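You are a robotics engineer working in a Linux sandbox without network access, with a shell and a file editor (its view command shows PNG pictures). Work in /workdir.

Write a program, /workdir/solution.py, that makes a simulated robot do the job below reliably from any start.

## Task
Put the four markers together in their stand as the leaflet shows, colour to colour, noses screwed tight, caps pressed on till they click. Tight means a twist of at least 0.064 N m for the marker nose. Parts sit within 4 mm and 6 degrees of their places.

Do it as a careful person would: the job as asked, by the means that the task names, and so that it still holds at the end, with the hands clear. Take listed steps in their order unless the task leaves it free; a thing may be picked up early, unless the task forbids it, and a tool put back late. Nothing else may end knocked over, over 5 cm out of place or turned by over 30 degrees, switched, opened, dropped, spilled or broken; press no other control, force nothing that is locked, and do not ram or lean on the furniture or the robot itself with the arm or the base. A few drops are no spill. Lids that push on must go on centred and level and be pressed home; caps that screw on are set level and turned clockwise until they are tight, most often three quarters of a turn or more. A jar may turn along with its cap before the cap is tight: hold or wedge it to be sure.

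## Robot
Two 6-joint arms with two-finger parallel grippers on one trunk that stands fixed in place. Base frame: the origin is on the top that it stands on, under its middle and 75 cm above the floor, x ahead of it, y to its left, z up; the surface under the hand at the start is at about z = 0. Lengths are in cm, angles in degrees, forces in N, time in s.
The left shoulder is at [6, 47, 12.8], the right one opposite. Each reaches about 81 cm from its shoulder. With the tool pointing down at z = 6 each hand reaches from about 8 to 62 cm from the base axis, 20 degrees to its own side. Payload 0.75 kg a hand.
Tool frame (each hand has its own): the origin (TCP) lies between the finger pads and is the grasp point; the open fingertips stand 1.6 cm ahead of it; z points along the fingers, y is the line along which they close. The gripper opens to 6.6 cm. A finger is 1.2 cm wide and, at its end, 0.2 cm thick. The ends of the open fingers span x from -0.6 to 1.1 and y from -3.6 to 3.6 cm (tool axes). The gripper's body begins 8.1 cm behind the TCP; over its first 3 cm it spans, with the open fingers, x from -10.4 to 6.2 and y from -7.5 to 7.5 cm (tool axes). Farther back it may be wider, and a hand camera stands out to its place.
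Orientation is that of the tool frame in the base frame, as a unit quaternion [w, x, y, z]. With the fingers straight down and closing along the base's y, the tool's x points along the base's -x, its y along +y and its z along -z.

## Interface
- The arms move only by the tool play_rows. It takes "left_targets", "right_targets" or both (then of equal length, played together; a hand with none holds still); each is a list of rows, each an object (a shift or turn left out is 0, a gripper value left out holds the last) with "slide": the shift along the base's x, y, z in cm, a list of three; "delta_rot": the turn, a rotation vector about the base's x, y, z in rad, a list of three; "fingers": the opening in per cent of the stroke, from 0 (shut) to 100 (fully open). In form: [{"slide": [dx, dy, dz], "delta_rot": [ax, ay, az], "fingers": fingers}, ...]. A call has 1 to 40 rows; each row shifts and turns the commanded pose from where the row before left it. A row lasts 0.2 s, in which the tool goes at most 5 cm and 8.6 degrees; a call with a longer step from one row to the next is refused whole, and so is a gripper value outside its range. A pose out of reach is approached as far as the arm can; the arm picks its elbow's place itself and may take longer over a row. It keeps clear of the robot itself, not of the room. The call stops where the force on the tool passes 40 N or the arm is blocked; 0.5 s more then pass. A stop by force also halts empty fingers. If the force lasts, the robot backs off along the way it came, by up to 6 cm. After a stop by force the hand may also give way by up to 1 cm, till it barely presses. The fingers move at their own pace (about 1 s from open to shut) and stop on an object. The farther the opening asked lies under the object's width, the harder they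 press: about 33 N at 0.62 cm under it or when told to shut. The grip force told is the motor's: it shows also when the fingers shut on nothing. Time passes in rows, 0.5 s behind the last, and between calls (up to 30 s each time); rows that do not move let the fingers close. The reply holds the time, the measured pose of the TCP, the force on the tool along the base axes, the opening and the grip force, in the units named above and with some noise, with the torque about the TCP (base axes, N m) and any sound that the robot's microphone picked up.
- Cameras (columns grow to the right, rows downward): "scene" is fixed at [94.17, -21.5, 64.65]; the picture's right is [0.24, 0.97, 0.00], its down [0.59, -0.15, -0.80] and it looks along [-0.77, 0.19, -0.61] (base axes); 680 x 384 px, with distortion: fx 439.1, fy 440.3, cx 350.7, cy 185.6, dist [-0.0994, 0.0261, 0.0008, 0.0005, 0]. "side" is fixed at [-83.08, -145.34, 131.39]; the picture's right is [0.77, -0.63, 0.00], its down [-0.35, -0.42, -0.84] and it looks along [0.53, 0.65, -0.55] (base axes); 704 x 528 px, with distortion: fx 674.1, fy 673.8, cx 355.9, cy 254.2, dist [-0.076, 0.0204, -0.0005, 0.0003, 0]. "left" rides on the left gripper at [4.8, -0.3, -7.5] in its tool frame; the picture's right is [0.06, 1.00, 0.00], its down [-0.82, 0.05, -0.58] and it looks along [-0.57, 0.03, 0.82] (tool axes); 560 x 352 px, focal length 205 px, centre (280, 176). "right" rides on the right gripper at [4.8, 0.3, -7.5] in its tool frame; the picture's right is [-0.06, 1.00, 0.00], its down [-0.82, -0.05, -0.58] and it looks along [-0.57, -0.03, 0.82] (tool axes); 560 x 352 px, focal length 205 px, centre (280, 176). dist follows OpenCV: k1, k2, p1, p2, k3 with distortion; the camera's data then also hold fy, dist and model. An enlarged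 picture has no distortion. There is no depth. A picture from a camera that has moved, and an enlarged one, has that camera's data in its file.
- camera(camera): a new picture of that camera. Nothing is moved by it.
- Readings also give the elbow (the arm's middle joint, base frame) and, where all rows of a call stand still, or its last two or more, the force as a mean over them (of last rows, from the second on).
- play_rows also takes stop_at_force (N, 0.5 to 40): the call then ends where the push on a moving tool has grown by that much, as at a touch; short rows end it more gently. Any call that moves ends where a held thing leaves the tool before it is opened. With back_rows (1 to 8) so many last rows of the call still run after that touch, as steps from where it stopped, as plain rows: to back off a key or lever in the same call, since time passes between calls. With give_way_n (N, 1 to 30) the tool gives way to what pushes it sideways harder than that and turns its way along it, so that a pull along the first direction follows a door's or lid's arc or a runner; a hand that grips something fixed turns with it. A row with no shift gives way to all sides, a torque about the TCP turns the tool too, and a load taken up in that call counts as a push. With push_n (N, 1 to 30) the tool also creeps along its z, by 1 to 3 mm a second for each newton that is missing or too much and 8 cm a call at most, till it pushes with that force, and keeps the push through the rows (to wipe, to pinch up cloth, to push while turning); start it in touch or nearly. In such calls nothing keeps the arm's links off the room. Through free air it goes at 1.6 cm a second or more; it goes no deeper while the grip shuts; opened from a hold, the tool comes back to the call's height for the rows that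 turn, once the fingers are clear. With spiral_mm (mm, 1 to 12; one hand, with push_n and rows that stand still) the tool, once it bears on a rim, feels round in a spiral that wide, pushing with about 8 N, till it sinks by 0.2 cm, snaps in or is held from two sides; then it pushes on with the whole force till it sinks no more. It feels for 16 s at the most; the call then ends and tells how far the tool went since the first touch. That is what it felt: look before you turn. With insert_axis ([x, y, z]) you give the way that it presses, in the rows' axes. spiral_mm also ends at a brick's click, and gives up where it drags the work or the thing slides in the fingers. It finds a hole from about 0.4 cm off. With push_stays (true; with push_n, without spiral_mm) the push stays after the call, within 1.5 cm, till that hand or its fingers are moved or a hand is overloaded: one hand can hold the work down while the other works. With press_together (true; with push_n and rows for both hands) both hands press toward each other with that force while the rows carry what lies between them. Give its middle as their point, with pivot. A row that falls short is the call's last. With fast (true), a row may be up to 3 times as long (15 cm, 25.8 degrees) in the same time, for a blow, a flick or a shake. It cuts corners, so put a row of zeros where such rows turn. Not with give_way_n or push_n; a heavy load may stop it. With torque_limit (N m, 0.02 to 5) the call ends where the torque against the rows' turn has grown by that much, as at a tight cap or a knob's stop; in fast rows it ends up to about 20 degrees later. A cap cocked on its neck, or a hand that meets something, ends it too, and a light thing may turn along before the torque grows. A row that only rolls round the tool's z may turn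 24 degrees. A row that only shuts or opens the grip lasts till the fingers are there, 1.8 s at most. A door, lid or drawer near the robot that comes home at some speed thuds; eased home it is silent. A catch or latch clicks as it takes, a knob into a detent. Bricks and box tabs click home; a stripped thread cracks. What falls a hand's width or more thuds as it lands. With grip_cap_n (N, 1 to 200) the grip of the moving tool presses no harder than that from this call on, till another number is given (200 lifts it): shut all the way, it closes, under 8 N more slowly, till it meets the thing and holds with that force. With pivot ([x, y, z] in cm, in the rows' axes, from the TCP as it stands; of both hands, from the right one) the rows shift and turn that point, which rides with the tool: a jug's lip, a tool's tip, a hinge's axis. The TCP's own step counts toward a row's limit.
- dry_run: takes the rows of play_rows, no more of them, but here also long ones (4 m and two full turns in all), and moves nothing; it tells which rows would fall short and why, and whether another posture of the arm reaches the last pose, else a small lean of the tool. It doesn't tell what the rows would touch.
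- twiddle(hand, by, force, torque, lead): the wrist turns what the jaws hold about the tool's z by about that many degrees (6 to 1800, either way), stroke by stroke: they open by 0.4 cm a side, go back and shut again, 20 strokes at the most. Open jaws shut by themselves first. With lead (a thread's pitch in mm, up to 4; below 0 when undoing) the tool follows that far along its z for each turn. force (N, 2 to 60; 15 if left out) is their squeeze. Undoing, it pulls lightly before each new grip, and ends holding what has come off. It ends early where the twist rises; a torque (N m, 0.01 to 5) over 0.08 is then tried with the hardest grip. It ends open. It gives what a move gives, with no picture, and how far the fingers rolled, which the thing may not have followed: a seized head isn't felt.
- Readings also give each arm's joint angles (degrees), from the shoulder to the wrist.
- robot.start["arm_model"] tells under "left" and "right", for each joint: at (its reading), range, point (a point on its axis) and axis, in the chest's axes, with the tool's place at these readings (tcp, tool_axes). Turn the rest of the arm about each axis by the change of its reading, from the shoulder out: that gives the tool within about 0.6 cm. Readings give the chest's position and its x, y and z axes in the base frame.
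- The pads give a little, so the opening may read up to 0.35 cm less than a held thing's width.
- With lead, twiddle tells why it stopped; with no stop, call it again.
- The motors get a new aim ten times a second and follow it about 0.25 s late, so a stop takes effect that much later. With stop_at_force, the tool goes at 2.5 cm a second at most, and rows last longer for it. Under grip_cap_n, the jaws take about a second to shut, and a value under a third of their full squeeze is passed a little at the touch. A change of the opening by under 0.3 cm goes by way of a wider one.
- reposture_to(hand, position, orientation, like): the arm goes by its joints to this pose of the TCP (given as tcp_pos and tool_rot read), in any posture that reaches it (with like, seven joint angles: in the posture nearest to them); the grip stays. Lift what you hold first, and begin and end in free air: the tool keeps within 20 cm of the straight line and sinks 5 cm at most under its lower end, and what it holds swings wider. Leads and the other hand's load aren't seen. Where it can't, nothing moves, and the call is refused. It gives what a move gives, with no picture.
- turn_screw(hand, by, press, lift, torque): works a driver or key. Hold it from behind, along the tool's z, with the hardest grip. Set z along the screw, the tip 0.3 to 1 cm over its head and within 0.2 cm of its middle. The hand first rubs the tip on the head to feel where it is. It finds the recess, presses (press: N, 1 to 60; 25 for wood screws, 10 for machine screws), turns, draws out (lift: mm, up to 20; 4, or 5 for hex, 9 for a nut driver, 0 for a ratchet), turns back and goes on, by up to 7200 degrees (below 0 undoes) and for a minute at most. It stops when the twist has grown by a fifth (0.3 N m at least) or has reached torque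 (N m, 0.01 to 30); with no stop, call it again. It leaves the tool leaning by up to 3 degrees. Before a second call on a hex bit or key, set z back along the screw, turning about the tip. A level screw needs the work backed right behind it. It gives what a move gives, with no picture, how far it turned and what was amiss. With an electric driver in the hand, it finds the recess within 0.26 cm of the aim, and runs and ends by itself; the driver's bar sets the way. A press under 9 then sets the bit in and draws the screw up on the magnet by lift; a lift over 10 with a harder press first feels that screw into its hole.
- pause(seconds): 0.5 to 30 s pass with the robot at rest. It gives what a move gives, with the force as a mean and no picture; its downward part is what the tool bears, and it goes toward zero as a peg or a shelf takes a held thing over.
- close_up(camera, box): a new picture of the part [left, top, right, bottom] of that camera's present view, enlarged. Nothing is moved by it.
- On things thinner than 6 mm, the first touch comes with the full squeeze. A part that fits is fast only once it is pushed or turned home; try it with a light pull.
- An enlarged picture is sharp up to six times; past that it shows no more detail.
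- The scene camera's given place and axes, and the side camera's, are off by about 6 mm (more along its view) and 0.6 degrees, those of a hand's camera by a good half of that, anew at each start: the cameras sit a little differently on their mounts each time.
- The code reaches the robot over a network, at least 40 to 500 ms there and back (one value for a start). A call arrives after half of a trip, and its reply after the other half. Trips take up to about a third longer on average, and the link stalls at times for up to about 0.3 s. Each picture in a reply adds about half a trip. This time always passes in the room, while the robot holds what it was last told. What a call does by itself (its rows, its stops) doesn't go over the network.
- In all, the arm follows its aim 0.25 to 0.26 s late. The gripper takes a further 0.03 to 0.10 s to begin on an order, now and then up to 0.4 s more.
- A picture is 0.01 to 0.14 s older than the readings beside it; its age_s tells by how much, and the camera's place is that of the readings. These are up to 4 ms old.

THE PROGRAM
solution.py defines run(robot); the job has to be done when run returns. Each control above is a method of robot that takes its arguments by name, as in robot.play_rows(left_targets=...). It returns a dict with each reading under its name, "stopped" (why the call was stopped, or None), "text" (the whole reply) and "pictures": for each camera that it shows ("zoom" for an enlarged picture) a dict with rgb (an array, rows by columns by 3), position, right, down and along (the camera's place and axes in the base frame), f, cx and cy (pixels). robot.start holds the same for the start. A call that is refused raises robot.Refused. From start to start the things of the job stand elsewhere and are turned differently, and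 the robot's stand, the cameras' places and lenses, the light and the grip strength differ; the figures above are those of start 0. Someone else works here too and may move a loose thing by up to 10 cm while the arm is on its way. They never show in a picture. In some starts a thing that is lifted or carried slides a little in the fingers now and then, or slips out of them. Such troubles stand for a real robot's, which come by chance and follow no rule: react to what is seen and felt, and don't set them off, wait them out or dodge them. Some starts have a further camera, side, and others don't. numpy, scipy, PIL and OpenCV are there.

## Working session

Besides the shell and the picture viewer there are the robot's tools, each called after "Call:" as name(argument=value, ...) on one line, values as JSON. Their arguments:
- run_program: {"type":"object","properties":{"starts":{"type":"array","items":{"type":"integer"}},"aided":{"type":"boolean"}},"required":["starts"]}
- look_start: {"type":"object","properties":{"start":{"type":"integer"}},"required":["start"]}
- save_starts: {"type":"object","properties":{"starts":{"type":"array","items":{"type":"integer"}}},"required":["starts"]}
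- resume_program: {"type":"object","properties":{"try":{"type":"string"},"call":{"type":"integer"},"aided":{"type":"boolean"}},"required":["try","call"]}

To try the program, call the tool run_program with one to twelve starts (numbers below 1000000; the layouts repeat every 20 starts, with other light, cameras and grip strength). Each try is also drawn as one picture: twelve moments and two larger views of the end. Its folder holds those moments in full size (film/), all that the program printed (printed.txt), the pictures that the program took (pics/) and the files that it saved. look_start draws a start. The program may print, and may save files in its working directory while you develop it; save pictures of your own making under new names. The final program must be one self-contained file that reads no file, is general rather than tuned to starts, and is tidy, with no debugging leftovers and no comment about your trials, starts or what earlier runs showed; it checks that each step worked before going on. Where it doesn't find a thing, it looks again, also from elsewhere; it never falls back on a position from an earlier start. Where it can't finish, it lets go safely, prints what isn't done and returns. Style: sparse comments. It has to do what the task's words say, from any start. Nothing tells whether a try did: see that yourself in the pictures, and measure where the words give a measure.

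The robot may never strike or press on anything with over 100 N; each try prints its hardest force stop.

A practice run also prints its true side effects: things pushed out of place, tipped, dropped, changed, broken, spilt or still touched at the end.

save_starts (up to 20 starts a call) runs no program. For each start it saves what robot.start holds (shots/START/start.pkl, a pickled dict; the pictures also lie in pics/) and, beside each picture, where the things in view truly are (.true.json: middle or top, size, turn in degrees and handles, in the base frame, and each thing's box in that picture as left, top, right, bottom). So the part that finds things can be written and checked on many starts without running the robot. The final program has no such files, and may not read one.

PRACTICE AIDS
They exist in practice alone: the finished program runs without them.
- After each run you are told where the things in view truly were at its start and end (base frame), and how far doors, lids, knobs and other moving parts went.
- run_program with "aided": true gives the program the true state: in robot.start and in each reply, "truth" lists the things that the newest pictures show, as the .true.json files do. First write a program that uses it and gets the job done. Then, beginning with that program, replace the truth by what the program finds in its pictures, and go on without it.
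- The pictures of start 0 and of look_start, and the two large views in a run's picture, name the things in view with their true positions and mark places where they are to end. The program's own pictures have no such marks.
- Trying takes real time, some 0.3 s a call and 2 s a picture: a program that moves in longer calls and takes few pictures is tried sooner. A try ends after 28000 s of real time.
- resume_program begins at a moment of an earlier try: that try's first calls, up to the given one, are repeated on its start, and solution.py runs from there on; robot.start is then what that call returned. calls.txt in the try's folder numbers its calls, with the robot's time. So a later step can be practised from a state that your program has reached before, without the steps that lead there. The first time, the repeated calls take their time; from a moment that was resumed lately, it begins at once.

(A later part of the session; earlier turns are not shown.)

```bash
cd /workdir && cat src/d_view.py src/e_fit.py
```

```text
# ---------------------------------------------------------------- pictures

def tints(img):
    """How surely each pixel shows each of the COLOURS, in a picture divided by the table's colour."""
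    top = np.maximum(np.maximum(img[..., 0], img[..., 1]), img[..., 2])
    low = np.minimum(np.minimum(img[..., 0], img[..., 1]), img[..., 2])
    second = img[..., 0] + img[..., 1] + img[..., 2] - top - low
    lead = ((top - second) / (top + 0.1))[..., None] * (img == top[..., None])
    colours = np.clip((lead - np.float32([0.14, 0.07, 0.13])) / 0.16, 0, 1)
    return np.dstack([colours, np.clip((0.58 - top) / 0.25, 0, 1) * (1 - np.minimum(colours.sum(-1), 1))])


class View:
    """A picture with its camera's pose and lens, and the robot's bodies as they stood in it."""

    def __init__(self, picture, arms, camera):
        self.camera, self.arm = camera, arms.get(camera)
        self.img = cv2.GaussianBlur(picture["rgb"].astype(np.float32), (0, 0), 0.6)
        self.size = np.array(self.img.shape[1::-1])
        self.f = np.array([picture["f"], picture.get("fy", picture["f"])], float)
        self.centre = np.array([picture["cx"], picture["cy"]]) - 0.5
        self.dist = np.array(picture["dist"], float) if picture.get("dist") is not None else None
        self.C, self.R = np.array(picture["position"], float), camera_axes(picture)
        self.others = [(arm, arm.q, arm.width) for arm in arms.values() if arm is not self.arm]
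        arm = self.arm
        if arm:
            self.q, self.width = arm.q.copy(), arm.width
            R, weight = self.R @ arm.eye_axes.T, np.array([1, 1, 1, 60, 60, 60.0])
            for _ in range(2):
                p0, R0 = arm.chain.forward(self.q)
                J = arm.chain.jacobian(self.q) * weight[:, None]
                miss = np.r_[self.C - arm.eye_shift - R @ arm.eye - p0, rotvec(R @ R0.T)] * weight
                self.q += np.linalg.solve(J.T @ J + np.eye(6), J.T @ miss)
        self.update()

    def update(self):
        self.screens = [Balls(arm.balls(q, width)) for arm, q, width in self.others]
        if self.arm:
            self.C, self.R = self.arm.camera_pose(self.q)
            p, R = self.arm.pose(self.q)
            self.grasp = (p - self.C) @ self.R, self.R.T @ R

    @property
    def tool(self):
        return self.C + self.R @ self.grasp[0], self.R @ self.grasp[1]

    def project(self, X):
        Y = (np.asarray(X) - self.C) @ self.R
        u = Y[..., :2] / np.maximum(Y[..., 2:], 1e-3)
        if self.dist is not None:
            k1, k2, p1, p2, k3 = self.dist
            x, y = u[..., 0], u[..., 1]
            r = np.minimum(x * x + y * y, 1.5)
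            g = 1 + r * (k1 + r * (k2 + r * k3))
            u = np.stack([x * g + 2 * p1 * x * y + p2 * (r + 2 * x * x), y * g + p1 * (r + 2 * y * y) + 2 * p2 * x * y], -1)
        return u * self.f + self.centre

    def rays(self, uv):
        u = (np.asarray(uv, float) - self.centre) / self.f
        if self.dist is not None:
            u = cv2.undistortPoints(u.reshape(-1, 1, 2), np.eye(3), self.dist).reshape(u.shape)
        return unit(np.concatenate([u, np.ones_like(u[..., :1])], -1) @ self.R.T)

    def inside(self, uv, margin=2):
        return np.all((uv >= margin) & (uv <= self.size - 1 - margin), -1)

    def sample(self, uv, img=None):
        img = self.img if img is None else img
        flat = np.asarray(uv, np.float32).reshape(-1, 2)
        pad = np.zeros((-len(flat) % 1024 + 1024, 2), np.float32)
        out = cv2.remap(img, np.vstack([flat, pad]).reshape(-1, 1024, 2), None, cv2.INTER_LINEAR, borderMode=cv2.BORDER_REPLICATE)
        return out.reshape((-1,) + img.shape[2:])[:len(flat)].reshape(uv.shape[:-1] + img.shape[2:])

    def behind_fingers(self, P):
        p, R = self.tool
        eye, d = (self.C - p) @ R, unit(P - self.C) @ R
        hit = np.zeros(len(P), bool)
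        for x in (-2.5, -1.5, -0.6, 0.0, 0.5, 1.0, 1.5, 2.1, 2.8):
            t = (x - eye[0]) / np.minimum(d[:, 0], -1e-3)
            inner, back = np.abs(eye[1] + t * d[:, 1]) - self.width / 2, 1.8 - eye[2] - t * d[:, 2]
            hit |= ((back > 0) & (x > -0.1 - 0.48 * back) & (x < 1.05 + 0.3 * back)
                    & (inner > -0.15) & (inner < 0.5 + 0.6 * back))
        return hit

    def sees(self, P, things=(), margin=3):
        """Which points lie in the picture and behind neither the robot nor the things."""
        seen = self.inside(self.project(P), margin)
        if self.arm:
            seen[seen] = ~self.behind_fingers(P[seen])
        for thing in self.screens + list(things):
            seen[seen] = ~thing.blocks(self.C, P[seen])
        return seen

    def cover(self, P):
        """The pixels inside the hull of the points."""
        mask = np.zeros(self.img.shape[:2], np.uint8)
        if np.all((P - self.C) @ self.R[:, 2] > 1):
            cv2.fillConvexPoly(mask, cv2.convexHull(np.round(self.project(P)).astype(np.int32)), 1)
        return mask > 0


# ---------------------------------------------------------------- fitting outlines to pictures

def stiffness(shift, turn, frame=np.eye(3), lever=np.zeros(3)):
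    """Information matrix of a pose from its spreads (cm, degrees) along the axes of frame, at lever from its origin."""
    W = np.zeros((6, 6))
    W[:3, :3] = frame @ np.diag(np.broadcast_to(shift, 3) ** -2.0) @ frame.T
    W[3:, 3:] = frame @ np.diag((np.broadcast_to(turn, 3) * DEG) ** -2.0) @ frame.T
    M = np.eye(6)
    M[:3, 3:] = np.cross(np.eye(3), lever).T
    return M.T @ W @ M


ON_TABLE = stiffness([1, 1, 1e-3], [1e-3, 1e-3, 2])


def find_edges(view, uv, normal, step, reach):
    """Offsets along the normals to the likeliest edges, their strengths and the sign of their step in brightness."""
    s = np.arange(-reach - 1.5, reach + 1.6, 0.5)
    side = normal[:, ::-1] * [1, -1]
    line = uv[:, None] + s[None, :, None] * normal[:, None]
    v = sum(view.sample(line + k * side[:, None]) for k in (-1, 0, 1)) / 3
    d = v[:, 2:] - v[:, :-2]
    grey = d.mean(-1)
    g = np.sqrt(grey ** 2 + 3 * ((d - grey[..., None]) ** 2).mean(-1))
    dark = v.min(-1)
    wrong = step[:, None] * (dark[:, 2:] - dark[:, :-2]) < 0
    s = s[1:-1]
    peak = np.zeros(g.shape, bool)
    peak[:, 1:-1] = (g[:, 1:-1] >= g[:, :-2]) & (g[:, 1:-1] >= g[:, 2:])
    score = np.sqrt(g) * np.exp(-0.5 * (s / (0.8 * reach)) ** 2) * peak * ~wrong
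    i, j = np.arange(len(uv)), np.clip(score.argmax(1), 1, len(s) - 2)
    a, b, c = g[i, j - 1], g[i, j], g[i, j + 1]
    offset = s[j] + np.clip(0.25 * (a - c) / np.minimum(a - 2 * b + c, -1e-6), -0.25, 0.25)
    return offset, np.where(score[i, j] > 0, b, 0), np.sign(grey[i, j])


def refine(views, bodies, reaches, others=()):
    """Fits cameras and bodies, each given as (thing, stiffness or None to hold it), to the edges in the views.

    Returns the share of each body's outline that was matched, its count of points and the information matrix."""
    things = [(b, W, "o") for b, W in bodies] + [(v, W, "C") for v, W in views]
    n = 6 * len(things) + len(views)
    prior = np.eye(n) * 1e12
    for k, (_, W, _) in enumerate(things):
        if W is not None:
            prior[6 * k:6 * k + 6, 6 * k:6 * k + 6] = W
    prior[-len(views):, -len(views):] = np.eye(len(views)) / 0.2 ** 2
    moved = np.zeros(n)
    screens = [b for b, _ in bodies] + list(others)
    for reach in reaches:
        A, y, strength, owner = [np.zeros((0, n))], [np.zeros(0)], [np.zeros(0)], [np.zeros(0, int)]
        for j, (view, _) in enumerate(views):
            for k, (body, _) in enumerate(bodies):
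                outline = body.outline(view.C)
                keep = view.sees(outline[0], [s for s in screens if s is not body])
                if not keep.any():
                    continue
                P, T, N, step = (a[keep] for a in outline)
                uv = view.project(P)
                D = np.stack([view.project(P + 1e-3 * e) - uv for e in np.eye(3)], -1) / 1e-3
                normal = unit(np.einsum("nij,nj->ni", D, T))[:, ::-1] * [1, -1]
                normal *= np.where(np.einsum("ni,nij,nj->n", normal, D, N) < 0, -1, 1)[:, None]
                offset, g, sign = find_edges(view, uv, normal, step, reach)
                G = np.einsum("ni,nij->nj", normal, D)
                J = np.zeros((len(P), n))
                c = 6 * (len(bodies) + j)
                J[:, 6 * k:6 * k + 6] = np.hstack([G, np.cross(P - body.o, G)])
                J[:, c:c + 6] = -np.hstack([G, np.cross(P - view.C, G)])
                J[:, j - len(views)] = sign
                A.append(J)
                y.append(offset - sign * moved[j - len(views)])
                strength.append(g)
                owner.append(np.full(len(P), k))
        A, y, strength, owner = np.vstack(A), np.concatenate(y), np.concatenate(strength), np.concatenate(owner)
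        trust = np.clip(strength / 6 - 0.2, 0, 1) / (0.25 * reach) ** 2
        x = np.zeros(n)
        for scale in (0.6, 0.4, 0.25, 0.2, 0.2):
            w = trust / (1 + ((y - A @ x) / (scale * reach)) ** 2) ** 2
            H = A.T @ (A * w[:, None])
            x = np.linalg.solve(H + prior, A.T @ (w * y) - prior @ moved)
        moved += x
        for k, (thing, W, name) in enumerate(things):
            if W is not None:
                setattr(thing, name, getattr(thing, name) + x[6 * k:6 * k + 3])
                thing.R = rot(x[6 * k + 3:6 * k + 6]) @ thing.R
    good = (np.abs(y - A @ x) < 0.4 * reaches[-1]) & (strength > 2.5)
    counts = [int((owner == k).sum()) for k in range(len(bodies))]
    return [float(good[owner == k].sum() / max(c, 1)) for k, c in enumerate(counts)], counts, H


def table_grid(step, z=0.0, low=(0, -54), high=(72, 50)):
    x, y = np.meshgrid(np.arange(low[0], high[0], step), np.arange(low[1], high[1], step))
    return np.stack([x, y, np.full(x.shape, z)], -1)


def shifted(image, by):
    return cv2.warpAffine(image, np.float32([[1, 0, -by[0]], [0, 1, -by[1]]]), image.shape[::-1])


def find_stand(view, things=()):
    """The stand by its row of four rings, or None."""
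    step = 0.25
    grid = table_grid(step, Stand.TOP, high=(62, 40))
    seen = view.sees(grid.reshape(-1, 3), things).reshape(grid.shape[:2]).astype(np.float32)
    light = np.log(view.sample(view.project(grid), view.img.min(-1)) + 10)
    ring = np.zeros_like(light)
    for d in circle(16) / step:
        rise = np.clip(shifted(light, 2.65 * d) - shifted(light, 1.8 * d), -0.25, 0.25) / 0.25
        ring += rise * shifted(seen, 2.65 * d) * shifted(seen, 1.8 * d) / 16
    best = 0.5, None, None
    for yaw in np.arange(0, np.pi, 1.5 * DEG):
        four = np.array([shifted(ring, (i - 1.5) * Stand.PITCH * level(yaw) / step) for i in range(4)])
        row = 0.7 * four.min(0) + 0.3 * four.mean(0)
        if row.max() > best[0]:
            best = row.max(), grid.reshape(-1, 3)[row.argmax()], yaw
    if best[1] is None:
        return None
    stands = [Stand(best[1] - Stand.ASIDE * level(yaw + np.pi / 2), yaw) for yaw in (best[2], best[2] + np.pi)]
    scale = view.f[0] / norm(view.C - best[1])
    shares = [refine([(view, None)], [(s, stiffness([0.15, 0.15, 1e-3], [1e-3, 1e-3, 1]))],
                     [max(2, 0.3 * scale)] * 3, things)[0][0] for s in stands]
    return stands[int(np.argmax(shares))]


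def sight_stand(view, stand, spread, things=()):
    """Finds the camera's pose against the stand; returns it with its information matrix, or None."""
    view = copy.copy(view)
    grid = np.arange(-spread, spread + 0.1, 1.0)
    turns = np.array(list(itertools.product(grid, grid, grid[::2] / 2))) * DEG
    P = np.array([stand.rings(1.8, 16), stand.rings(2.65, 16)]).reshape(2, -1, 3) - view.C
    uv = view.project(view.C + np.array([P @ rot(turn) for turn in turns]))
    ring, top = np.swapaxes(view.sample(uv, view.img.min(-1)), 0, 1)
    seen = view.inside(uv).all(1) & ((ring > 0.3 * np.percentile(ring, 75)) | (ring < top))
    contrast = (np.clip((top - ring) / (ring + top + 20), -0.2, 0.2) * seen).sum(1)
    view.R = rot(turns[np.argmax(contrast - 3 * np.linalg.norm(turns, axis=1))]) @ view.R
    share, count, H = refine([(view, stiffness(1.5, 4))], [(stand, None)], (6, 5, 4, 3, 2, 2, 2), things)
    if share[0] < 0.6 or share[0] * count[0] < 100:
        return None
    H = H[6:, 6:]
    H = H[:6, :6] - np.outer(H[:6, 6], H[:6, 6]) / (H[6, 6] + 25)
    cover = np.linalg.inv(H + stiffness(3, 8)) + np.diag([0.015] * 3 + [0.04 * DEG] * 3) ** 2
    return view, (view.C - stand.o) @ stand.R, stand.R.T @ view.R, np.linalg.inv(np.linalg.cholesky(cover))


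def calibrate(arms, stand, sightings):
    """Joint offsets, camera mounts and the stand's pose that best explain the sightings of the stand."""
    spread = np.r_[np.array([2, 2, 2, 4, 3, 2]) * DEG, [0.3] * 3, [0.35 * DEG] * 3, np.array([0.01, 0.4, 0.4, 0.4, 0.6, 0.01]) * DEG]
    spread = np.r_[spread, spread, 3, 3, 5 * DEG]
    centre = np.r_[np.zeros(36), stand.o[:2], heading(stand.R[:, 0])]
    x = np.r_[arms["left"].cal, arms["right"].cal, centre[36:]]

    def misses(x, sighting):
        view, C, R, root = sighting
        k = 18 * SIDES.index(view.camera)
        at, axes = view.arm.camera_pose(view.q, x[k:k + 18])
        turn = rot_z(x[38])
        return root @ np.r_[turn @ C + [x[36], x[37], stand.TOP] - at, rotvec(turn @ R @ axes.T)]

    for scale in (1e3, 30, 10, 4, 4):
        H, b = np.diag(spread ** -2.0), (centre - x) / spread ** 2
        for sighting in sightings:
            r = misses(x, sighting)
            J = np.zeros((6, 39))
            k = 18 * SIDES.index(sighting[0].camera)
            for i in list(range(k, k + 18)) + [36, 37, 38]:
                J[:, i] = (misses(x + 1e-5 * np.eye(39)[i], sighting) - r) / 1e-5
            w = 1 / (1 + (norm(r) / scale) ** 2)
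            H, b = H + w * J.T @ J, b - w * J.T @ r
        x = x + np.linalg.solve(H, b)
    arms["left"].cal, arms["right"].cal = x[:18], x[18:36]
    stand.o, stand.R = np.array([x[36], x[37], stand.TOP]), rot_z(x[38])
    return [norm(misses(x, sighting)) for sighting in sightings]
```

```bash
cd /workdir && cat src/f_find.py src/h_room.py
```

```text
# ---------------------------------------------------------------- finding things by their colours

STEP = 0.4


def mosaic(views, tables, z, things):
    """The table from above: the median over the views, relative to the table's own colour."""
    grid = table_grid(STEP, z)
    P = grid.reshape(-1, 3)
    layers = np.full((len(views), len(P), 3), np.inf, np.float32)
    for layer, view in zip(layers, views):
        seen = view.sees(P, things)
        layer[seen] = view.sample(view.project(P[seen])) / tables[view.camera]
    layers.sort(0)
    n, i = np.isfinite(layers[..., 0]).sum(0), np.arange(len(P))
    median = (layers[np.maximum(n - 1, 0) // 2, i] + layers[np.minimum(n // 2, len(views) - 1), i]) / 2
    return grid, np.where(n[:, None] > 0, median, np.float32(1)).reshape(grid.shape)


def find_rectangle(grid, image, size, yaws, open_side=False):
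    """Contrast, middle and yaw of the rectangle that is brightest against its surroundings."""
    n = int((np.hypot(*size) / 2 + 2.5) / STEP)
    cells = np.dstack(np.meshgrid(np.arange(-n, n + 1), np.arange(-n, n + 1))) * STEP
    best = -np.inf, None, None
    for yaw in yaws:
        local = cells @ rot_z(yaw)[:2, :2]
        out = (np.abs(local) - np.array(size) / 2).max(-1)
        inner = np.clip(0.5 - out / STEP, 0, 1)
        frame = (1 - inner) * (out < 1.5) * ((local[..., 0] < size[0] / 2) | (not open_side))
        inner *= out > -3
        response = cv2.filter2D(image, -1, np.float32(inner / inner.sum() - frame / frame.sum()), borderType=cv2.BORDER_REPLICATE)
        if response.max() > best[0]:
            best = response.max(), grid.reshape(-1, 3)[response.argmax()], yaw
    return best


def find_easel(grid, top, views, things):
    pale = np.clip(np.log(top.min(-1) + 0.01), 0, 0.3)
    contrast, at, yaw = find_rectangle(grid, pale, (3, 42), np.arange(-50, 51, 1.5) * DEG, open_side=True)
    easel = Easel(at - 1.5 * level(yaw), yaw)
    share = refine([(v, None) for v in views], [(easel, ON_TABLE)], (10, 7, 5, 3, 3), things)[0][0]
    return easel if contrast > 0.05 and share > 0.3 else None


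def find_boards(grid, top):
    """The rack, which is the darker of the two, and the peg board."""
    wood = np.clip((np.log((top[..., 1] + 0.05) / (top[..., 2] + 0.05)) - 0.05) / 0.1, 0, 1)
    wood *= (top[..., 0] > top[..., 1]) & (top[..., 2] > 0.4)
    found = []
    for _ in range(2):
        contrast, at, yaw = find_rectangle(grid, wood, Board.SIZE, np.arange(-90, 90, 2) * DEG)
        if contrast > 0.3:
            on = Board(at, yaw, False).distance(grid) < 0.3
            found.append((np.median(top[on]), at, yaw))
            wood[on] = 0
    found.sort(key=lambda board: board[0])
    return [Board(at, yaw, rails=k < len(found) - 1 or shade < 0.9) for k, (shade, at, yaw) in enumerate(found)]


def find_backdrop(grid, top):
    """For each of the COLOURS, where the table's surroundings are of that colour themselves."""
    wide = cv2.morphologyEx(np.uint8(tints(top) > 0.15), cv2.MORPH_OPEN, np.ones((13, 13), np.uint8))
    return cv2.dilate(wide, np.ones((9, 9), np.uint8))


class Votes:
    """For each pixel of a view and each of the COLOURS, how much it speaks for or against a part being there."""

    def __init__(self, view, table, things=(), backdrop=None):
        self.view = view
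        tint = cv2.morphologyEx(tints(view.img / np.float32(table)), cv2.MORPH_CLOSE, np.ones((3, 3), np.uint8))
        rays = view.rays(np.dstack(np.meshgrid(*(np.arange(1.5, n + 2, 4) for n in view.size))))
        Q = view.C + rays.reshape(-1, 3) * (view.C[2] / np.maximum(-rays[..., 2:], 0.02)).reshape(-1, 1)
        stands = [thing for thing in things if isinstance(thing, Stand)]
        bare = view.sees(Q, [thing for thing in things if thing not in stands and not isinstance(thing, Part)], margin=-4)
        plain = np.repeat(bare[:, None], 4, 1)
        if backdrop is not None:
            cell = np.round((Q[:, :2] - table_grid(STEP)[0, 0, :2]) / STEP).astype(int)
            on = np.all((cell >= 0) & (cell < backdrop.shape[1::-1]), 1)
            plain[on] &= backdrop[cell[on, 1], cell[on, 0]] == 0
            plain &= on[:, None]
            bare &= on
            for stand in stands:
                bare &= ~stand.blocks(view.C, Q)
        for stand in stands:
            on_top = stand.distance(view.C + (Q - view.C) * (1 - stand.TOP / view.C[2])) < 0.01
            plain[:, 3] &= on_top | ~stand.blocks(view.C, Q, 0.8)

        def full(mask):
            mask = cv2.resize(np.uint8(mask.reshape(*rays.shape[:2], -1)), None, fx=4, fy=4, interpolation=cv2.INTER_NEAREST)
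            return np.atleast_3d(cv2.erode(mask, np.ones((5, 5), np.uint8)))[:view.size[1], :view.size[0]]

        votes = tint * full(plain) - (1 - np.minimum(tint.sum(-1, keepdims=True), 1)) * full(bare)
        self.maps = dict(zip(COLOURS, np.ascontiguousarray(np.int16(100 * votes).transpose(2, 0, 1))))
        for stand in stands:
            for colour, ring in zip(stand.colours, stand.rings(Stand.RING + 0.3, 16)):
                self.explain(ring, colour, "black")
        for part in things:
            if isinstance(part, Part):
                self.explain(part.hull(0.25), part.colour)

    def explain(self, hull, *colours):
        """A known thing's colours speak for no other part, and it may hide any."""
        cover = self.view.cover(hull)
        for colour, votes in self.maps.items():
            votes[cover] = (np.minimum if colour in colours else np.maximum)(votes[cover], 0)

    def at(self, P, colour):
        uv = self.view.project(P)
        return self.view.sample(uv, self.maps[colour]) * self.view.inside(uv, 0) / 100


def tally(votes, poses):
    """For poses of one part: the votes for and against it in each view, in cm2 of its outline."""
    P, A = poses[0].skin(0.5)
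    o, R = np.array([p.o for p in poses]), np.array([p.R.T for p in poses])
    P, A = o[:, None] + P @ R, A @ R
    pro, contra = np.zeros((2, len(votes), len(poses)))
    for k, vote in enumerate(votes):
        value = np.maximum((A @ unit(vote.view.C - P.mean(1))[..., None])[..., 0], 0)
        value[value > 0] *= vote.at(P[value > 0], poses[0].colour)
        pro[k], contra[k] = np.maximum(value, 0).sum(1), np.maximum(-value, 0).sum(1)
    return pro, contra * poses[0].shape["plain"]


def judge(votes, part):
    """Support for the part's pose, counting its best view by half, and the share of the votes that agree."""
    pro, contra = tally(votes, [part])
    return (pro - contra).sum() - 0.5 * (pro - contra).max(initial=0), pro.sum() / max((pro + contra).sum(), 1e-6)


def likeliest(votes, poses):
    pro, contra = tally(votes, poses)
    return int((pro - contra).sum(0).argmax())


def place_part(votes, part, spot, floor, yaws=None):
    """The best of the part's resting poses about the spot: standing, or lying toward about one of the yaws."""
    def pose(x, y, yaw):
        xy = np.array([x, y])
        return part.standing(xy, floor) if yaws is None else part.lying(xy, yaw, floor)

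    def best(options):
        return options[likeliest(votes, [pose(*option) for option in options])]

    votes = [vote for vote in votes if np.abs(vote.at(spot + 2 * circle(6), part.colour)).max() > 0]
    x = np.r_[spot[:2], 0]
    if yaws is not None:
        x = best([np.r_[spot[:2] + t * part.length * level(yaw)[:2], yaw] for yaw in yaws for t in (0, -0.25, 0.25)])
    for step in (0.5, 0.5, 0.25, 0.25, 0.12, 0.06):
        turns = [0] if yaws is None else np.array([0, -2, 2]) * step / part.length
        x = best([x + d for d in itertools.product((0, -step, step), (0, -step, step), turns)])
    return pose(*x)


def peaks(votes, colour, z, count):
    grid = table_grid(STEP, z)
    total = cv2.GaussianBlur(sum(np.maximum(vote.at(grid, colour), -0.5) for vote in votes), (0, 0), 0.8)
    tops = (total >= cv2.dilate(total, np.ones((9, 9), np.uint8))) & (total > 0.6)
    return list(grid[tops][np.argsort(-total[tops])[:count]])


def find_in_rack(votes, rack):
    """The barrels and cartridges that stand in the rack, each kind in a row of its own."""
    shifts = np.array(list(itertools.product(np.arange(-0.9, 1, 0.3), np.arange(-0.6, 0.7, 0.3), [0]))) @ rack.R.T
    orders = np.array(list(itertools.permutations(range(4))))
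    best = -np.inf, []
    for kinds in itertools.permutations(KINDS[:2]):
        scores = np.zeros((2, 4, 4, len(shifts)))
        for row, slot, colour in np.ndindex(2, 4, 4):
            part = Part(kinds[row], COLOURS[colour])
            pro, contra = tally(votes, [part.moved(rack.slots[row, slot] + shift) for shift in shifts])
            scores[row, slot, colour] = (pro - 0.5 * contra).sum(0)
        totals = np.maximum(scores, 0)[:, range(4), orders].sum(2)
        k = totals.max(1).sum(0).argmax()
        parts = [Part(kinds[row], COLOURS[colour], rack.slots[row, slot] + shifts[k])
                 for row in range(2) for slot, colour in enumerate(orders[totals[row, :, k].argmax()])]
        best = max(best, (totals.max(1).sum(0)[k], parts), key=lambda option: option[0])
    return [part for part in best[1] if judge(votes, part)[1] > 0.45]


def floors(boards, spot):
    """The heights of what a part near the spot may rest on."""
    out = min([board.distance(spot * [1, 1, 0]) for board in boards], default=9)
    return [0.0] * int(out > -0.7) + [Board.TOP] * int(out < 0.7)


def find_loose(votes, colour, kinds, boards):
    """Parts of these kinds and this colour, standing or lying about, as far as the votes show them."""
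    options, found = [], []
    for kind, spot in itertools.product(kinds, peaks(votes, colour, 1.5, len(kinds) + 2)):
        for floor, yaws in itertools.product(floors(boards, spot), (None, np.arange(0, 360, 20) * DEG)):
            options.append(place_part(votes, Part(kind, colour), spot, floor, yaws))
    for part in (Part(kind, colour) for kind in kinds):
        for spot in peaks(votes, colour, 6, 3) if part.tall else []:
            options += [place_part(votes, part, spot, floor) for floor in floors(boards, spot)]
    while options:
        ranked = [(*judge(votes, part), part) for part in options]
        ranked = [(score * (0.5 if part.tall else 1), part) for score, share, part in ranked if score > 3 and share > 0.62]
        if not ranked:
            break
        part = max(ranked, key=lambda option: option[0])[1]
        found.append(part)
        options = [other for other in options if other.kind != part.kind]
        for vote in votes:
            vote.explain(part.hull(0.3), colour)
    return found


def match_held(votes, part, p, R):
    """The held part where the votes put it: it may have slid in the fingers or swung about the pinch."""
    pinch, ahead = p + R @ PINCH, np.cross(R[:, 1], part.axis)

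    def pose(down, forth, swing):
        turn = rot(R[:, 1] * swing / part.length)
        return part.moved(pinch + turn @ (part.o - pinch + down * part.axis + forth * ahead), turn @ part.axis)

    x = np.zeros(3)
    for step in (0.5, 0.5, 0.5, 0.25, 0.25, 0.12):
        options = x + np.array(list(itertools.product((0, -step, step), (0, -step / 2, step / 2), (0, -step, step))))
        pro, contra = tally(votes, [pose(*option) for option in options])
        x = options[((pro - contra).sum(0) - np.abs(options) @ [0.4, 0.6, 0.4]).argmax()]
    return pose(*x)


def hollowness(view, cap, things):
    """How much darker the cap's foot end is than its side, and how well the view shows that end."""
    disc = cap.o + np.vstack([r * circle(12) for r in (0.25, 0.5, 0.7)]) @ cap.R.T
    toward = unit(view.C - cap.middle)
    around = circle(24) @ cap.R.T
    side = (cap.at(np.array([1.0, 2.0, 3.0]))[:, None] + cap.radius * around[around @ toward > 0.1]).reshape(-1, 3)
    facing = -toward @ cap.axis
    if facing < 0.3 or len(side) == 0 or view.sees(np.vstack([disc, side]), things).mean() < 0.9:
        return 0.0, 0.0
    end, wall = (np.median(view.sample(view.project(P)).max(-1)) for P in (disc, side))
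    return float(np.log((wall + 3) / (end + 3))), float(facing)


def ring_colours(views, tables, stand):
    shown = np.zeros((4, 4))
    for view in views:
        for k, ring in enumerate(stand.rings(1.8, 16)):
            seen = view.sees(ring, FIXTURES)
            shown[k] += tints(view.sample(view.project(ring[seen]))[None] / np.float32(tables[view.camera]))[0].sum(0)
    return [COLOURS[k] for k in max(itertools.permutations(range(4)), key=lambda order: shown[range(4), order].sum())]


# ---------------------------------------------------------------- moving about the room

class Room:
    def __init__(self, robot):
        self.robot = robot
        self.arms = {side: Arm(robot, side) for side in SIDES}
        self.random = np.random.default_rng(0)
        self.stand = None
        self.parts = {}                         # by kind and colour: every part that is not in a hand
        self.easel = Easel([45, 0], 0, 90)
        self.boards = []
        self.keep_out = []                      # space to stay clear of, beyond the known things

    def partner(self, arm):
        return self.arms[SIDES[arm.side == "left"]]

    def things(self, skip=()):
        every = FIXTURES + self.keep_out + [self.easel, self.stand] + list(self.parts.values())
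        every += [thing for board in self.boards for thing in [board] + board.fittings]
        return [thing for thing in every if thing is not None and thing not in skip]

    @staticmethod
    def gaps(arm, path, opening, things, load=None):
        """For each of the joint readings and each ball of the arm: its distance to the table and the things."""
        balls = np.array([arm.balls(q, opening, load) for q in path])
        room = balls[..., 2]
        for thing in things:
            room = np.minimum(room, thing.distance(balls[..., :3]))
        return room - balls[..., 3]

    def clearance(self, *where):
        return self.gaps(*where).min(1)

    def route(self, arm, goal, opening, margin=2.5):
        """Joint readings to pass on the way to the goal, or None."""
        things = self.things() + [self.partner(arm).body()]
        start = arm.q
        ends = self.clearance(arm, [start, goal], opening, things, arm.load)
        if ends[1] < 0:
            return None
        places = [arm.pose(q)[0] for q in (start, goal)]

        def free(a, b):
            path = np.linspace(a, b, int(np.abs((b - a) * [70, 70, 55, 25, 25, 12]).sum() / 3.5) + 2)
            at = np.array([arm.chain.forward(q + arm.cal[:6])[0] for q in path])
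            need = [end + 0.2 * np.linalg.norm(at - place, axis=1) - 0.15 for end, place in zip(ends, places)]
            return np.all(self.clearance(arm, path, opening, things, arm.load) > np.minimum(np.min(need, 0), margin))

        def raised(q, by):
            p, R = arm.pose(q)
            up = arm.solve(p + UP * by, R)
            return up if up is not None and np.abs(up - q).max() < 1 else q - np.array([0, by / arm.reach(p), 0, 0, 0, 0])

        def detours():
            for a, b in sorted(itertools.product((0, 5, 10, 17), repeat=2), key=sum):
                yield [raised(start, a)] * (a > 0) + [raised(goal, b)] * (b > 0)
            for _ in range(60):
                where = arm.chain.base + level(arm.radial(places[0]) + self.random.uniform(-0.7, 0.7)) * self.random.uniform(22, 40)
                high = arm.solve([*where[:2], self.random.uniform(26, 34)], attitude(arm.radial(where), self.random.uniform(0, 0.8)))
                if high is not None:
                    high[5] = self.random.choice([start[5], goal[5], high[5]])
                    a, b = self.random.choice([0, 5, 10], 2)
                    yield [raised(start, a)] * int(a > 0) + [high] + [raised(goal, b)] * int(b > 0)

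        for via in detours():
            path = [start] + via + [goal]
            if all(free(a, b) for a, b in zip(path, path[1:])):
                return path[1:]
        return None

    def go(self, arm, goal, opening=None, ask_way=True):
        """Takes the arm to the joint readings, first sending the other arm home if that is in the way."""
        if goal is None:
            raise Trouble("the %s arm cannot reach that pose" % arm.side)
        width = max(arm.width, opening or 0)
        path = self.route(arm, goal, width)
        if path is None and ask_way:
            self.park(self.partner(arm), ask_way=False)
            path = self.route(arm, goal, width)
        if path is None:
            raise Trouble("no free way for the %s arm" % arm.side)
        if not arm.follow([q for via in path for q in (via, via)], fingers=opening):
            raise Trouble("the %s arm was stopped: %s" % (arm.side, arm.stopped))

    def park(self, arm, ask_way=True):
        s = arm.chain.sign
        self.go(arm, arm.solve([25, -46 * s, 27], attitude(20 * DEG * s, 10 * DEG)), None if arm.load else 6.6, ask_way)

    def make_room(self, arm, path):
        """Sends the other arm home if it is near these joint readings."""
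        other = self.partner(arm)
        balls = np.vstack([arm.balls(q, arm.width) for q in path])
        if (other.body().distance(balls[:, :3]) - balls[:, 3]).min() < 1:
            self.park(other)

    def look(self, camera, at=None, span=None):
        """A picture; with at, one enlarged to show about span cm around that point."""
        arm, start = self.arms.get(camera), self.robot.start["pictures"][camera]
        if at is not None:
            C, R = arm.camera_pose(arm.q) if arm else (np.array(start["position"]), camera_axes(start))
            seen = (at - C) @ R
            size = np.array(start["rgb"].shape[1::-1])
            half = size / 2 * np.clip(start["f"] * span / max(seen[2], 1) / size[1], 1 / 6, 1)
            if half[0] < 0.45 * size[0]:
                middle = np.clip(seen[:2] / max(seen[2], 1) * start["f"] + [start["cx"], start["cy"]], half, size - half)
                reply = self.robot.close_up(camera=camera, box=[int(v) for v in np.r_[middle - half, middle + half]])
                return View(reply["pictures"]["zoom"], self.arms, camera)
        return View(self.robot.camera(camera=camera)["pictures"][camera], self.arms, camera)
```

```bash
cd /workdir && cat src/i_plan.py src/j_survey.py
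```

```text
# ---------------------------------------------------------------- choosing grips, viewpoints and spare places

LEANS = {0: 0, 15: 0.2, 28: 0.8, 40: 1.6, 52: 2.6, 66: 4.2, -48: 5, 90: 4.2, 110: 4.8, 128: 5.5}     # degrees: cost
HOVER = 1.4                                     # over the mouth, for the last look before going in


def gripped(part, h, lean, pinch=PINCH):
    """The part in the tool frame, pinched at the height h with the tool leaning from its axis."""
    axis = attitude(0, lean)[2]
    return part.moved(pinch - h * axis, axis)


def grip_height(load):
    return (PINCH - load.o) @ load.axis


def opening_for(part):
    return 2 * part.radius + 1.5


def standoff(load):
    """How far back along its axis the tool is well clear of the part."""
    return 3.8 - load.hull()[:, 2].min()


def tool_pose(load, target, spin):
    """The tool's pose that has its load at the target, turned by spin about the target's axis."""
    y = unit(np.array([0, 1, 0]) - load.axis[1] * load.axis)
    e = level(0) if target.upright else -UP
    e = unit(e - (e @ target.axis) * target.axis)
    R = np.array([e, np.cross(target.axis, e), target.axis]).T @ rot_z(spin) @ np.array([np.cross(y, load.axis), y, load.axis])
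    return target.o - R @ load.o, R


def crowding(gaps):
    """Cost of each pose from the gaps around the arm's balls; infinite where they are too small."""
    finger = np.arange(gaps.shape[-1]) < 2 * len(FINGER)
    cost = (np.maximum(1 - gaps / np.where(finger, 1.5, 3.0), 0) ** 2 * np.where(finger, 1.0, 2.0)).sum(-1)
    return np.where((gaps > np.where(finger, 0.0, 0.6)).all(-1), cost, np.inf)


class Planner(Room):
    def __init__(self, robot):
        super().__init__(robot)
        self.fitted = set()                     # the parts that are in the stand

    def column(self, colour):
        return [self.parts[kind, colour] for kind in KINDS if (kind, colour) in self.fitted]

    def on_axis(self, colour, z):
        """The point at that height on the axis of a marker, or of its socket."""
        column = self.column(colour)
        if not column:
            return np.r_[self.stand.socket(self.stand.colours.index(colour))[:2], z]
        guide = column[2] if len(column) > 2 and z > column[2].o[2] else column[0]
        return guide.at((z - guide.o[2]) / guide.axis[2])

    def seat(self, part):
        return part.moved(self.on_axis(part.colour, Stand.TOP + part.shape["seat"]))

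    def mouth(self, part):
        """The part upright, with its foot level with the top of what it goes into or onto."""
        below = KINDS[KINDS.index(part.kind) - 1]
        z = Stand.TOP if part.kind == "barrel" else Stand.TOP + SHAPES[below]["seat"] + SHAPES[below]["profile"][-1][0]
        foot = self.on_axis(part.colour, min(z, self.seat(part).o[2] + 1) if part.kind in KINDS[2:] else z)
        return part.moved([foot[0], foot[1], z])

    def release(self, load):
        """Where the load is let go: the fingers cannot follow a cartridge into its barrel."""
        if load.kind != "cartridge":
            return self.seat(load)
        return self.mouth(load).raised(1.3 + 0.5 * abs(load.axis[0]) - grip_height(load))

    def first_hover(self, load):
        """A height over the mouth at which the load clears the other markers."""
        return 7.7 if load.kind == "barrel" and self.fitted else 3.0

    def best_spin(self, arm, load, target, rise, skip=()):
        """Cost and spin of the best way to have the load at the target, with room to back off and to lift; or None."""
        back, options = standoff(load), []
        for spin in np.arange(0, 360, 15) * DEG if arm.reach(target.o) < 85 else []:
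            p, R = tool_pose(load, target, spin)
            if R[2, 2] > -0.3 or abs(R[2, 1]) > 0.3:
                continue
            path = []
            for away in (UP * rise, 0, -back * R[:, 2]):
                q = arm.solve(p + away, R)
                if q is None or path and np.abs(q - path[-1]).max() > 45 * DEG:
                    break
                path.append(q)
            else:
                options.append((max(map(arm.strain, path)) + 8 * R[2, 1] ** 2, spin, path))
        if not options:
            return None
        gaps = self.gaps(arm, [q for option in options for q in option[2]], opening_for(load), self.things(skip))
        costs = crowding(gaps).reshape(-1, 3).max(1) + [option[0] for option in options]
        return (costs.min(), options[costs.argmin()][1]) if np.isfinite(costs.min()) else None

    def way_in(self, arm, load, skip=()):
        release = self.release(load)
        return self.best_spin(arm, load, release, self.mouth(load).o[2] + self.first_hover(load) - release.o[2], skip)

    def grips(self, part, skip=()):
        """The ways to take hold of a part, as cost, arm, load and spin, the cheapest first."""
        found = []
        for arm, lean, (k, h) in itertools.product(self.arms.values(), LEANS, enumerate(part.shape["grips"])):
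            load = gripped(part, h, lean * DEG)
            way = self.best_spin(arm, load, part, 3.5, [part, *skip])
            if way:
                found.append((way[0] + 0.4 * k + LEANS[lean], arm, load, way[1]))
        return sorted(found, key=lambda grip: grip[0])

    def direct(self, grips, skip=()):
        """The best of the grips with which the part can go straight into the stand, or None."""
        best = None
        for cost, arm, load, spin in grips:
            if best and cost > best[0]:
                break
            way = self.way_in(arm, load, skip)
            if way and (best is None or cost + way[0] < best[0]):
                best = cost + way[0], arm, load, spin
        return best

    def spare_places(self, part, skip):
        """Poses in which the part could rest on the free table, the roomiest first."""
        spots = table_grid(2.0, 0.5, (12, -38), (48, 34)).reshape(-1, 3)
        room = np.min([thing.distance(spots) for thing in self.things(skip)], 0)
        cost = np.maximum(8 - room, 0) + 0.12 * np.linalg.norm(spots[:, :2] - [24, 0], axis=1)
        chosen = []
        for k in np.argsort(cost):
            if len(chosen) < 10 and room[k] > 3.5 and all(norm(spots[k] - spots[i]) > 7 for i in chosen):
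                chosen.append(k)
        yield from (part.standing(spots[k]) for k in chosen)
        for k, yaw in itertools.product(chosen[:5], np.arange(0, 360, 45) * DEG):
            if room[k] > part.length / 2 + 2:
                yield part.lying(spots[k], yaw)

    def detour(self, part, grips, limit=np.inf):
        """A grip and a spare place from which the part can then go into the stand: cost, grip, place and spin there."""
        best, tried = None, 0
        for rest in self.spare_places(part, [part]):
            ways = [(grip, self.best_spin(grip[1], grip[2], rest, 3.5, [part])) for grip in grips[:8]]
            ways = [(grip[0] + way[0], grip, way[1]) for grip, way in ways if way]
            onward = ways and self.direct(self.grips(rest, [part]), [part])
            if onward:
                cost, grip, spin = min(ways, key=lambda way: way[0])
                cost = max(cost, onward[0])
                if cost < limit:
                    best, limit = (cost, grip, rest, spin), cost
                tried += 1
                if tried == 4:
                    break
        return best

    def viewpoint(self, eyes, at, shown, bias, busy=(), skip=(), near=22):
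        """An arm and its joint readings for a side view of the points shown; bias gives the cost of each heading."""
        options = []
        for eye, yaw, far, rise, off in itertools.product(eyes, np.arange(0, 360, 15) * DEG, (1, 1.4, 1.9),
                                                          (22 * DEG, 38 * DEG), (14 * DEG, 32 * DEG)):
            R = attitude(yaw, np.pi / 2 - rise - off)
            C = at - near * far * (level(yaw) * np.cos(rise) - UP * np.sin(rise))
            q = eye.solve(C - R @ eye.eye, R) if bias(yaw) < 9 else None
            if q is not None:
                options.append((bias(yaw) + 2 * far + rise + off + 0.5 * eye.strain(q) + 0.3 * np.abs(q - eye.q).max(), eye, q, C))
        best = np.inf, None, None
        for cost, eye, q, C in sorted(options, key=lambda option: option[0]):
            if cost > best[0]:
                break
            other = self.partner(eye)
            poses = list(busy) or [other.q]
            screens = [Balls(other.balls(pose, other.width)[2 * len(FINGER):]) for pose in poses] + self.things(skip)
            cost += 12 * np.any([thing.blocks(C, shown) for thing in screens], 0).mean()
            if cost < best[0] and self.clearance(eye, [q], 6.6, self.things() + [other.body(pose) for pose in poses])[0] > 2:
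                best = cost, eye, q
        return best[1:]

    def strokes(self, nose):
        """The best arm and grip for screwing the nose, with the spins from which and to which a stroke turns."""
        best = np.inf, None
        for arm, lean in itertools.product(self.arms.values(), np.array([0, 12, 24, 36]) * DEG):
            load = gripped(nose, nose.shape["grips"][0], lean, PINCH - [0.15, 0, 0])
            most = 150 if lean == 0 else 80
            spins = arm.radial(nose.o) + np.arange(most, -most - 1, -10) * DEG
            path = [arm.solve(*tool_pose(load, nose.raised(0.8), spin)) for spin in spins]
            costs = np.full(len(path), np.inf)
            for k, q in enumerate(path):
                if q is not None and (k == 0 or path[k - 1] is None or np.abs(q - path[k - 1]).max() < 25 * DEG):
                    low = arm.solve(*tool_pose(load, self.seat(nose), spins[k]))
                    gaps = self.gaps(arm, [q if low is None else low], opening_for(nose), self.things(self.column(nose.colour)))
                    costs[k] = crowding(gaps)[0] + arm.strain(q * [1, 1, 1, 1, 1, 0])
            for a, b in itertools.combinations(range(len(path)), 2):
                cost = costs[a:b + 1].max() + 36 / (b - a) + lean / (15 * DEG)
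                p, R = tool_pose(load, nose.raised(0.8), (spins[a] + spins[b]) / 2) if cost < best[0] else (None, None)
                if p is not None and b - a > 3 and arm.solve(p - standoff(load) * R[:, 2], R) is not None:
                    best = cost, (arm, load, spins[a], spins[b])
        if best[1] is None:
            raise Trouble("no hand can turn the %s" % nose)
        return best[1]


# ---------------------------------------------------------------- surveying the table

# Tool poses from which the right hand overlooks the table (x, y, z, heading, lean); the left one mirrors them.
OVERVIEW = np.array([(25, -44, 27, 5, 10), (30, -40, 25, 75, 15), (40, -24, 26, 10, 15), (28, -27, 26, -5, 10),
                     (17, -22, 27, 10, 10), (22, -24, 26, 145, 0)])
UNKNOWN = Box([30, 0, 0], np.eye(3), [20, 45, 12])


class Surveyor(Planner):
    def __init__(self, robot):
        super().__init__(robot)
        self.tables = {}                        # the table's colour in each camera
        self.backdrop = None

    def tour(self, arm, poses):
        """Pictures from those of the poses that the hand can get to."""
        views = []
        for x, y, z, yaw, lean in poses:
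            try:
                self.go(arm, arm.solve([x, y, z], attitude(yaw * DEG, lean * DEG)), 6.6)
            except Trouble:
                continue
            views.append(self.look(arm.side))
        self.park(arm)
        return views

    def overview(self, arm, jitter=0.0):
        poses = OVERVIEW + jitter * self.random.uniform(-1, 1, OVERVIEW.shape) * [8, 10, 0, 60, 10]
        return list(poses * [1, -arm.chain.sign, 1, arm.chain.sign, 1])

    def around_stand(self, arm):
        out = arm.radial(self.stand.o)
        for turn, short, z in ((60, 7, 19), (0, 10, 17), (-60, 7, 19)):
            yaw = out + turn * arm.chain.sign * DEG
            p = self.stand.o + level(out) * min(-short, 46 - arm.reach(self.stand.o)) - 2 * level(yaw)
            yield p[0], p[1], z, yaw / DEG, 0

    def glances(self):
        """Pictures in which to look for the stand, the handiest first."""
        yield self.look("scene", np.array([33.0, -4, 0]), 85)
        yield self.look("scene", np.array([25.0, 2, 0]), 45)
        if "side" in self.robot.start["pictures"]:
            yield self.look("side", np.array([25.0, 2, 0]), 55)
        for arm in self.arms.values():
            yield from self.tour(arm, self.overview(arm))

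    def first_survey(self):
        """Finds the stand, calibrates both arms on it, and finds everything else."""
        self.keep_out = [UNKNOWN]
        for arm in self.arms.values():
            self.park(arm)
        for glance in self.glances():
            self.stand = find_stand(glance, FIXTURES)
            if self.stand is None:
                continue
            views = [view for arm in self.arms.values() for view in self.tour(arm, self.overview(arm) + list(self.around_stand(arm)))]
            for spread in (8, 1):
                sightings = [sighting for sighting in (sight_stand(view, self.stand, spread) for view in views) if sighting]
                misses = calibrate(self.arms, self.stand, sightings)
                for view in views:
                    view.update()
            note("calibration", np.round(misses, 1), self.stand.o)  #D
            good = [sighting[0].camera for sighting, miss in zip(sightings, misses) if miss < 6]
            if min(good.count(side) for side in SIDES) >= 3:
                return self.survey(views)
            for arm in self.arms.values():
                arm.cal = np.zeros(18)
        raise Trouble("the stand was not found")

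    def survey(self, views=()):
        """Finds the stand, the furniture and all loose parts anew; looks from elsewhere while something is missing."""
        views = list(views)
        self.keep_out = [UNKNOWN]
        for jitter in (0, 1, 1):
            if jitter or not views:
                views = views[-10:]
                for arm in self.arms.values():
                    views += [] if arm.load else self.tour(arm, self.overview(arm, jitter))
            scene = self.look("scene", np.array([33.0, -4, 0]), 85)
            if self.locate_stand(views, scene) and self.take_stock([scene] + views):
                break
        self.keep_out = []

    def carry_along(self, old):
        for key in self.fitted:
            self.parts[key] = self.parts[key].into(old.o, old.R).out_of(self.stand.o, self.stand.R)

    def locate_stand(self, views, scene):
        old = self.stand
        guesses = itertools.chain([copy.copy(old)], (find_stand(view, FIXTURES) for view in [scene] + views))
        for guess in filter(None, guesses):
            if guess.R[:, 0] @ old.R[:, 0] < 0:
                guess = Stand(guess.o + 2 * Stand.ASIDE * guess.R[:, 1], heading(-guess.R[:, 0]))
            self.stand, guess.colours = guess, old.colours
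            self.carry_along(old)
            old = copy.copy(guess)
            share = refine([(view, None) for view in views], [(guess, ON_TABLE)], (10, 7, 5, 3, 3), self.screens())[0][0]
            self.carry_along(old)
            old = guess
            note("stand", guess.o, heading(guess.R[:, 0]) / DEG, share)  #D
            if share > 0.55:
                refine([(scene, stiffness(0.8, 0.8))], [(guess, None)], (6, 4, 3, 2, 2), self.screens())
                return True
        return False

    def screens(self):
        return FIXTURES + [self.parts[key] for key in self.fitted]

    def votes(self, view, skip=()):
        things = [self.easel, self.stand] + FIXTURES + list(self.parts.values())
        return Votes(view, self.tables[view.camera], [thing for thing in things if thing not in skip], self.backdrop)

    def take_stock(self, views):
        """Finds furniture and loose parts in the views; False if a part is missing."""
        screens = self.screens() + [self.stand]
        if not self.tables:
            spots = table_grid(2, 0, (10, -38), (44, 14)).reshape(-1, 3)
            for camera in ("scene",) + SIDES:
                shown = [view.sample(view.project(spots[view.sees(spots, screens)])) for view in views if view.camera == camera]
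                self.tables[camera] = np.median(np.vstack(shown), 0)
            self.stand.colours = ring_colours(views, self.tables, self.stand)
        grid, top = mosaic(views, self.tables, Board.TOP, screens)
        self.easel = find_easel(grid, top, views, screens) or self.easel
        boards = find_boards(grid, top)
        self.boards = boards if len(boards) >= len(self.boards) else self.boards
        self.backdrop = find_backdrop(grid, top)
        self.parts = {key: self.parts[key] for key in self.fitted}
        votes = [self.votes(view) for view in views]
        held = [arm.load.key for arm in self.arms.values() if arm.load]

        def missing():
            return [key for key in itertools.product(KINDS, COLOURS) if key not in self.parts and key not in held]

        for rack in (board for board in self.boards if board.rails and any(key[0] in KINDS[:2] for key in missing())):
            for part in find_in_rack(votes, rack):
                if part.key in missing():
                    self.parts[part.key] = part
                    for vote in votes:
                        vote.explain(part.hull(0.4), part.colour)
        for colour in COLOURS:
            kinds = [kind for kind, other in missing() if other == colour]
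            for part in find_loose(votes, colour, kinds, self.boards) if kinds else []:
                self.parts[part.key] = part
        note("stock", self.easel.o, [b.middle for b in self.boards], missing(), [(str(p), p.middle.round(1).tolist()) for p in self.parts.values() if not p.upright])  #D
        return not missing()
```

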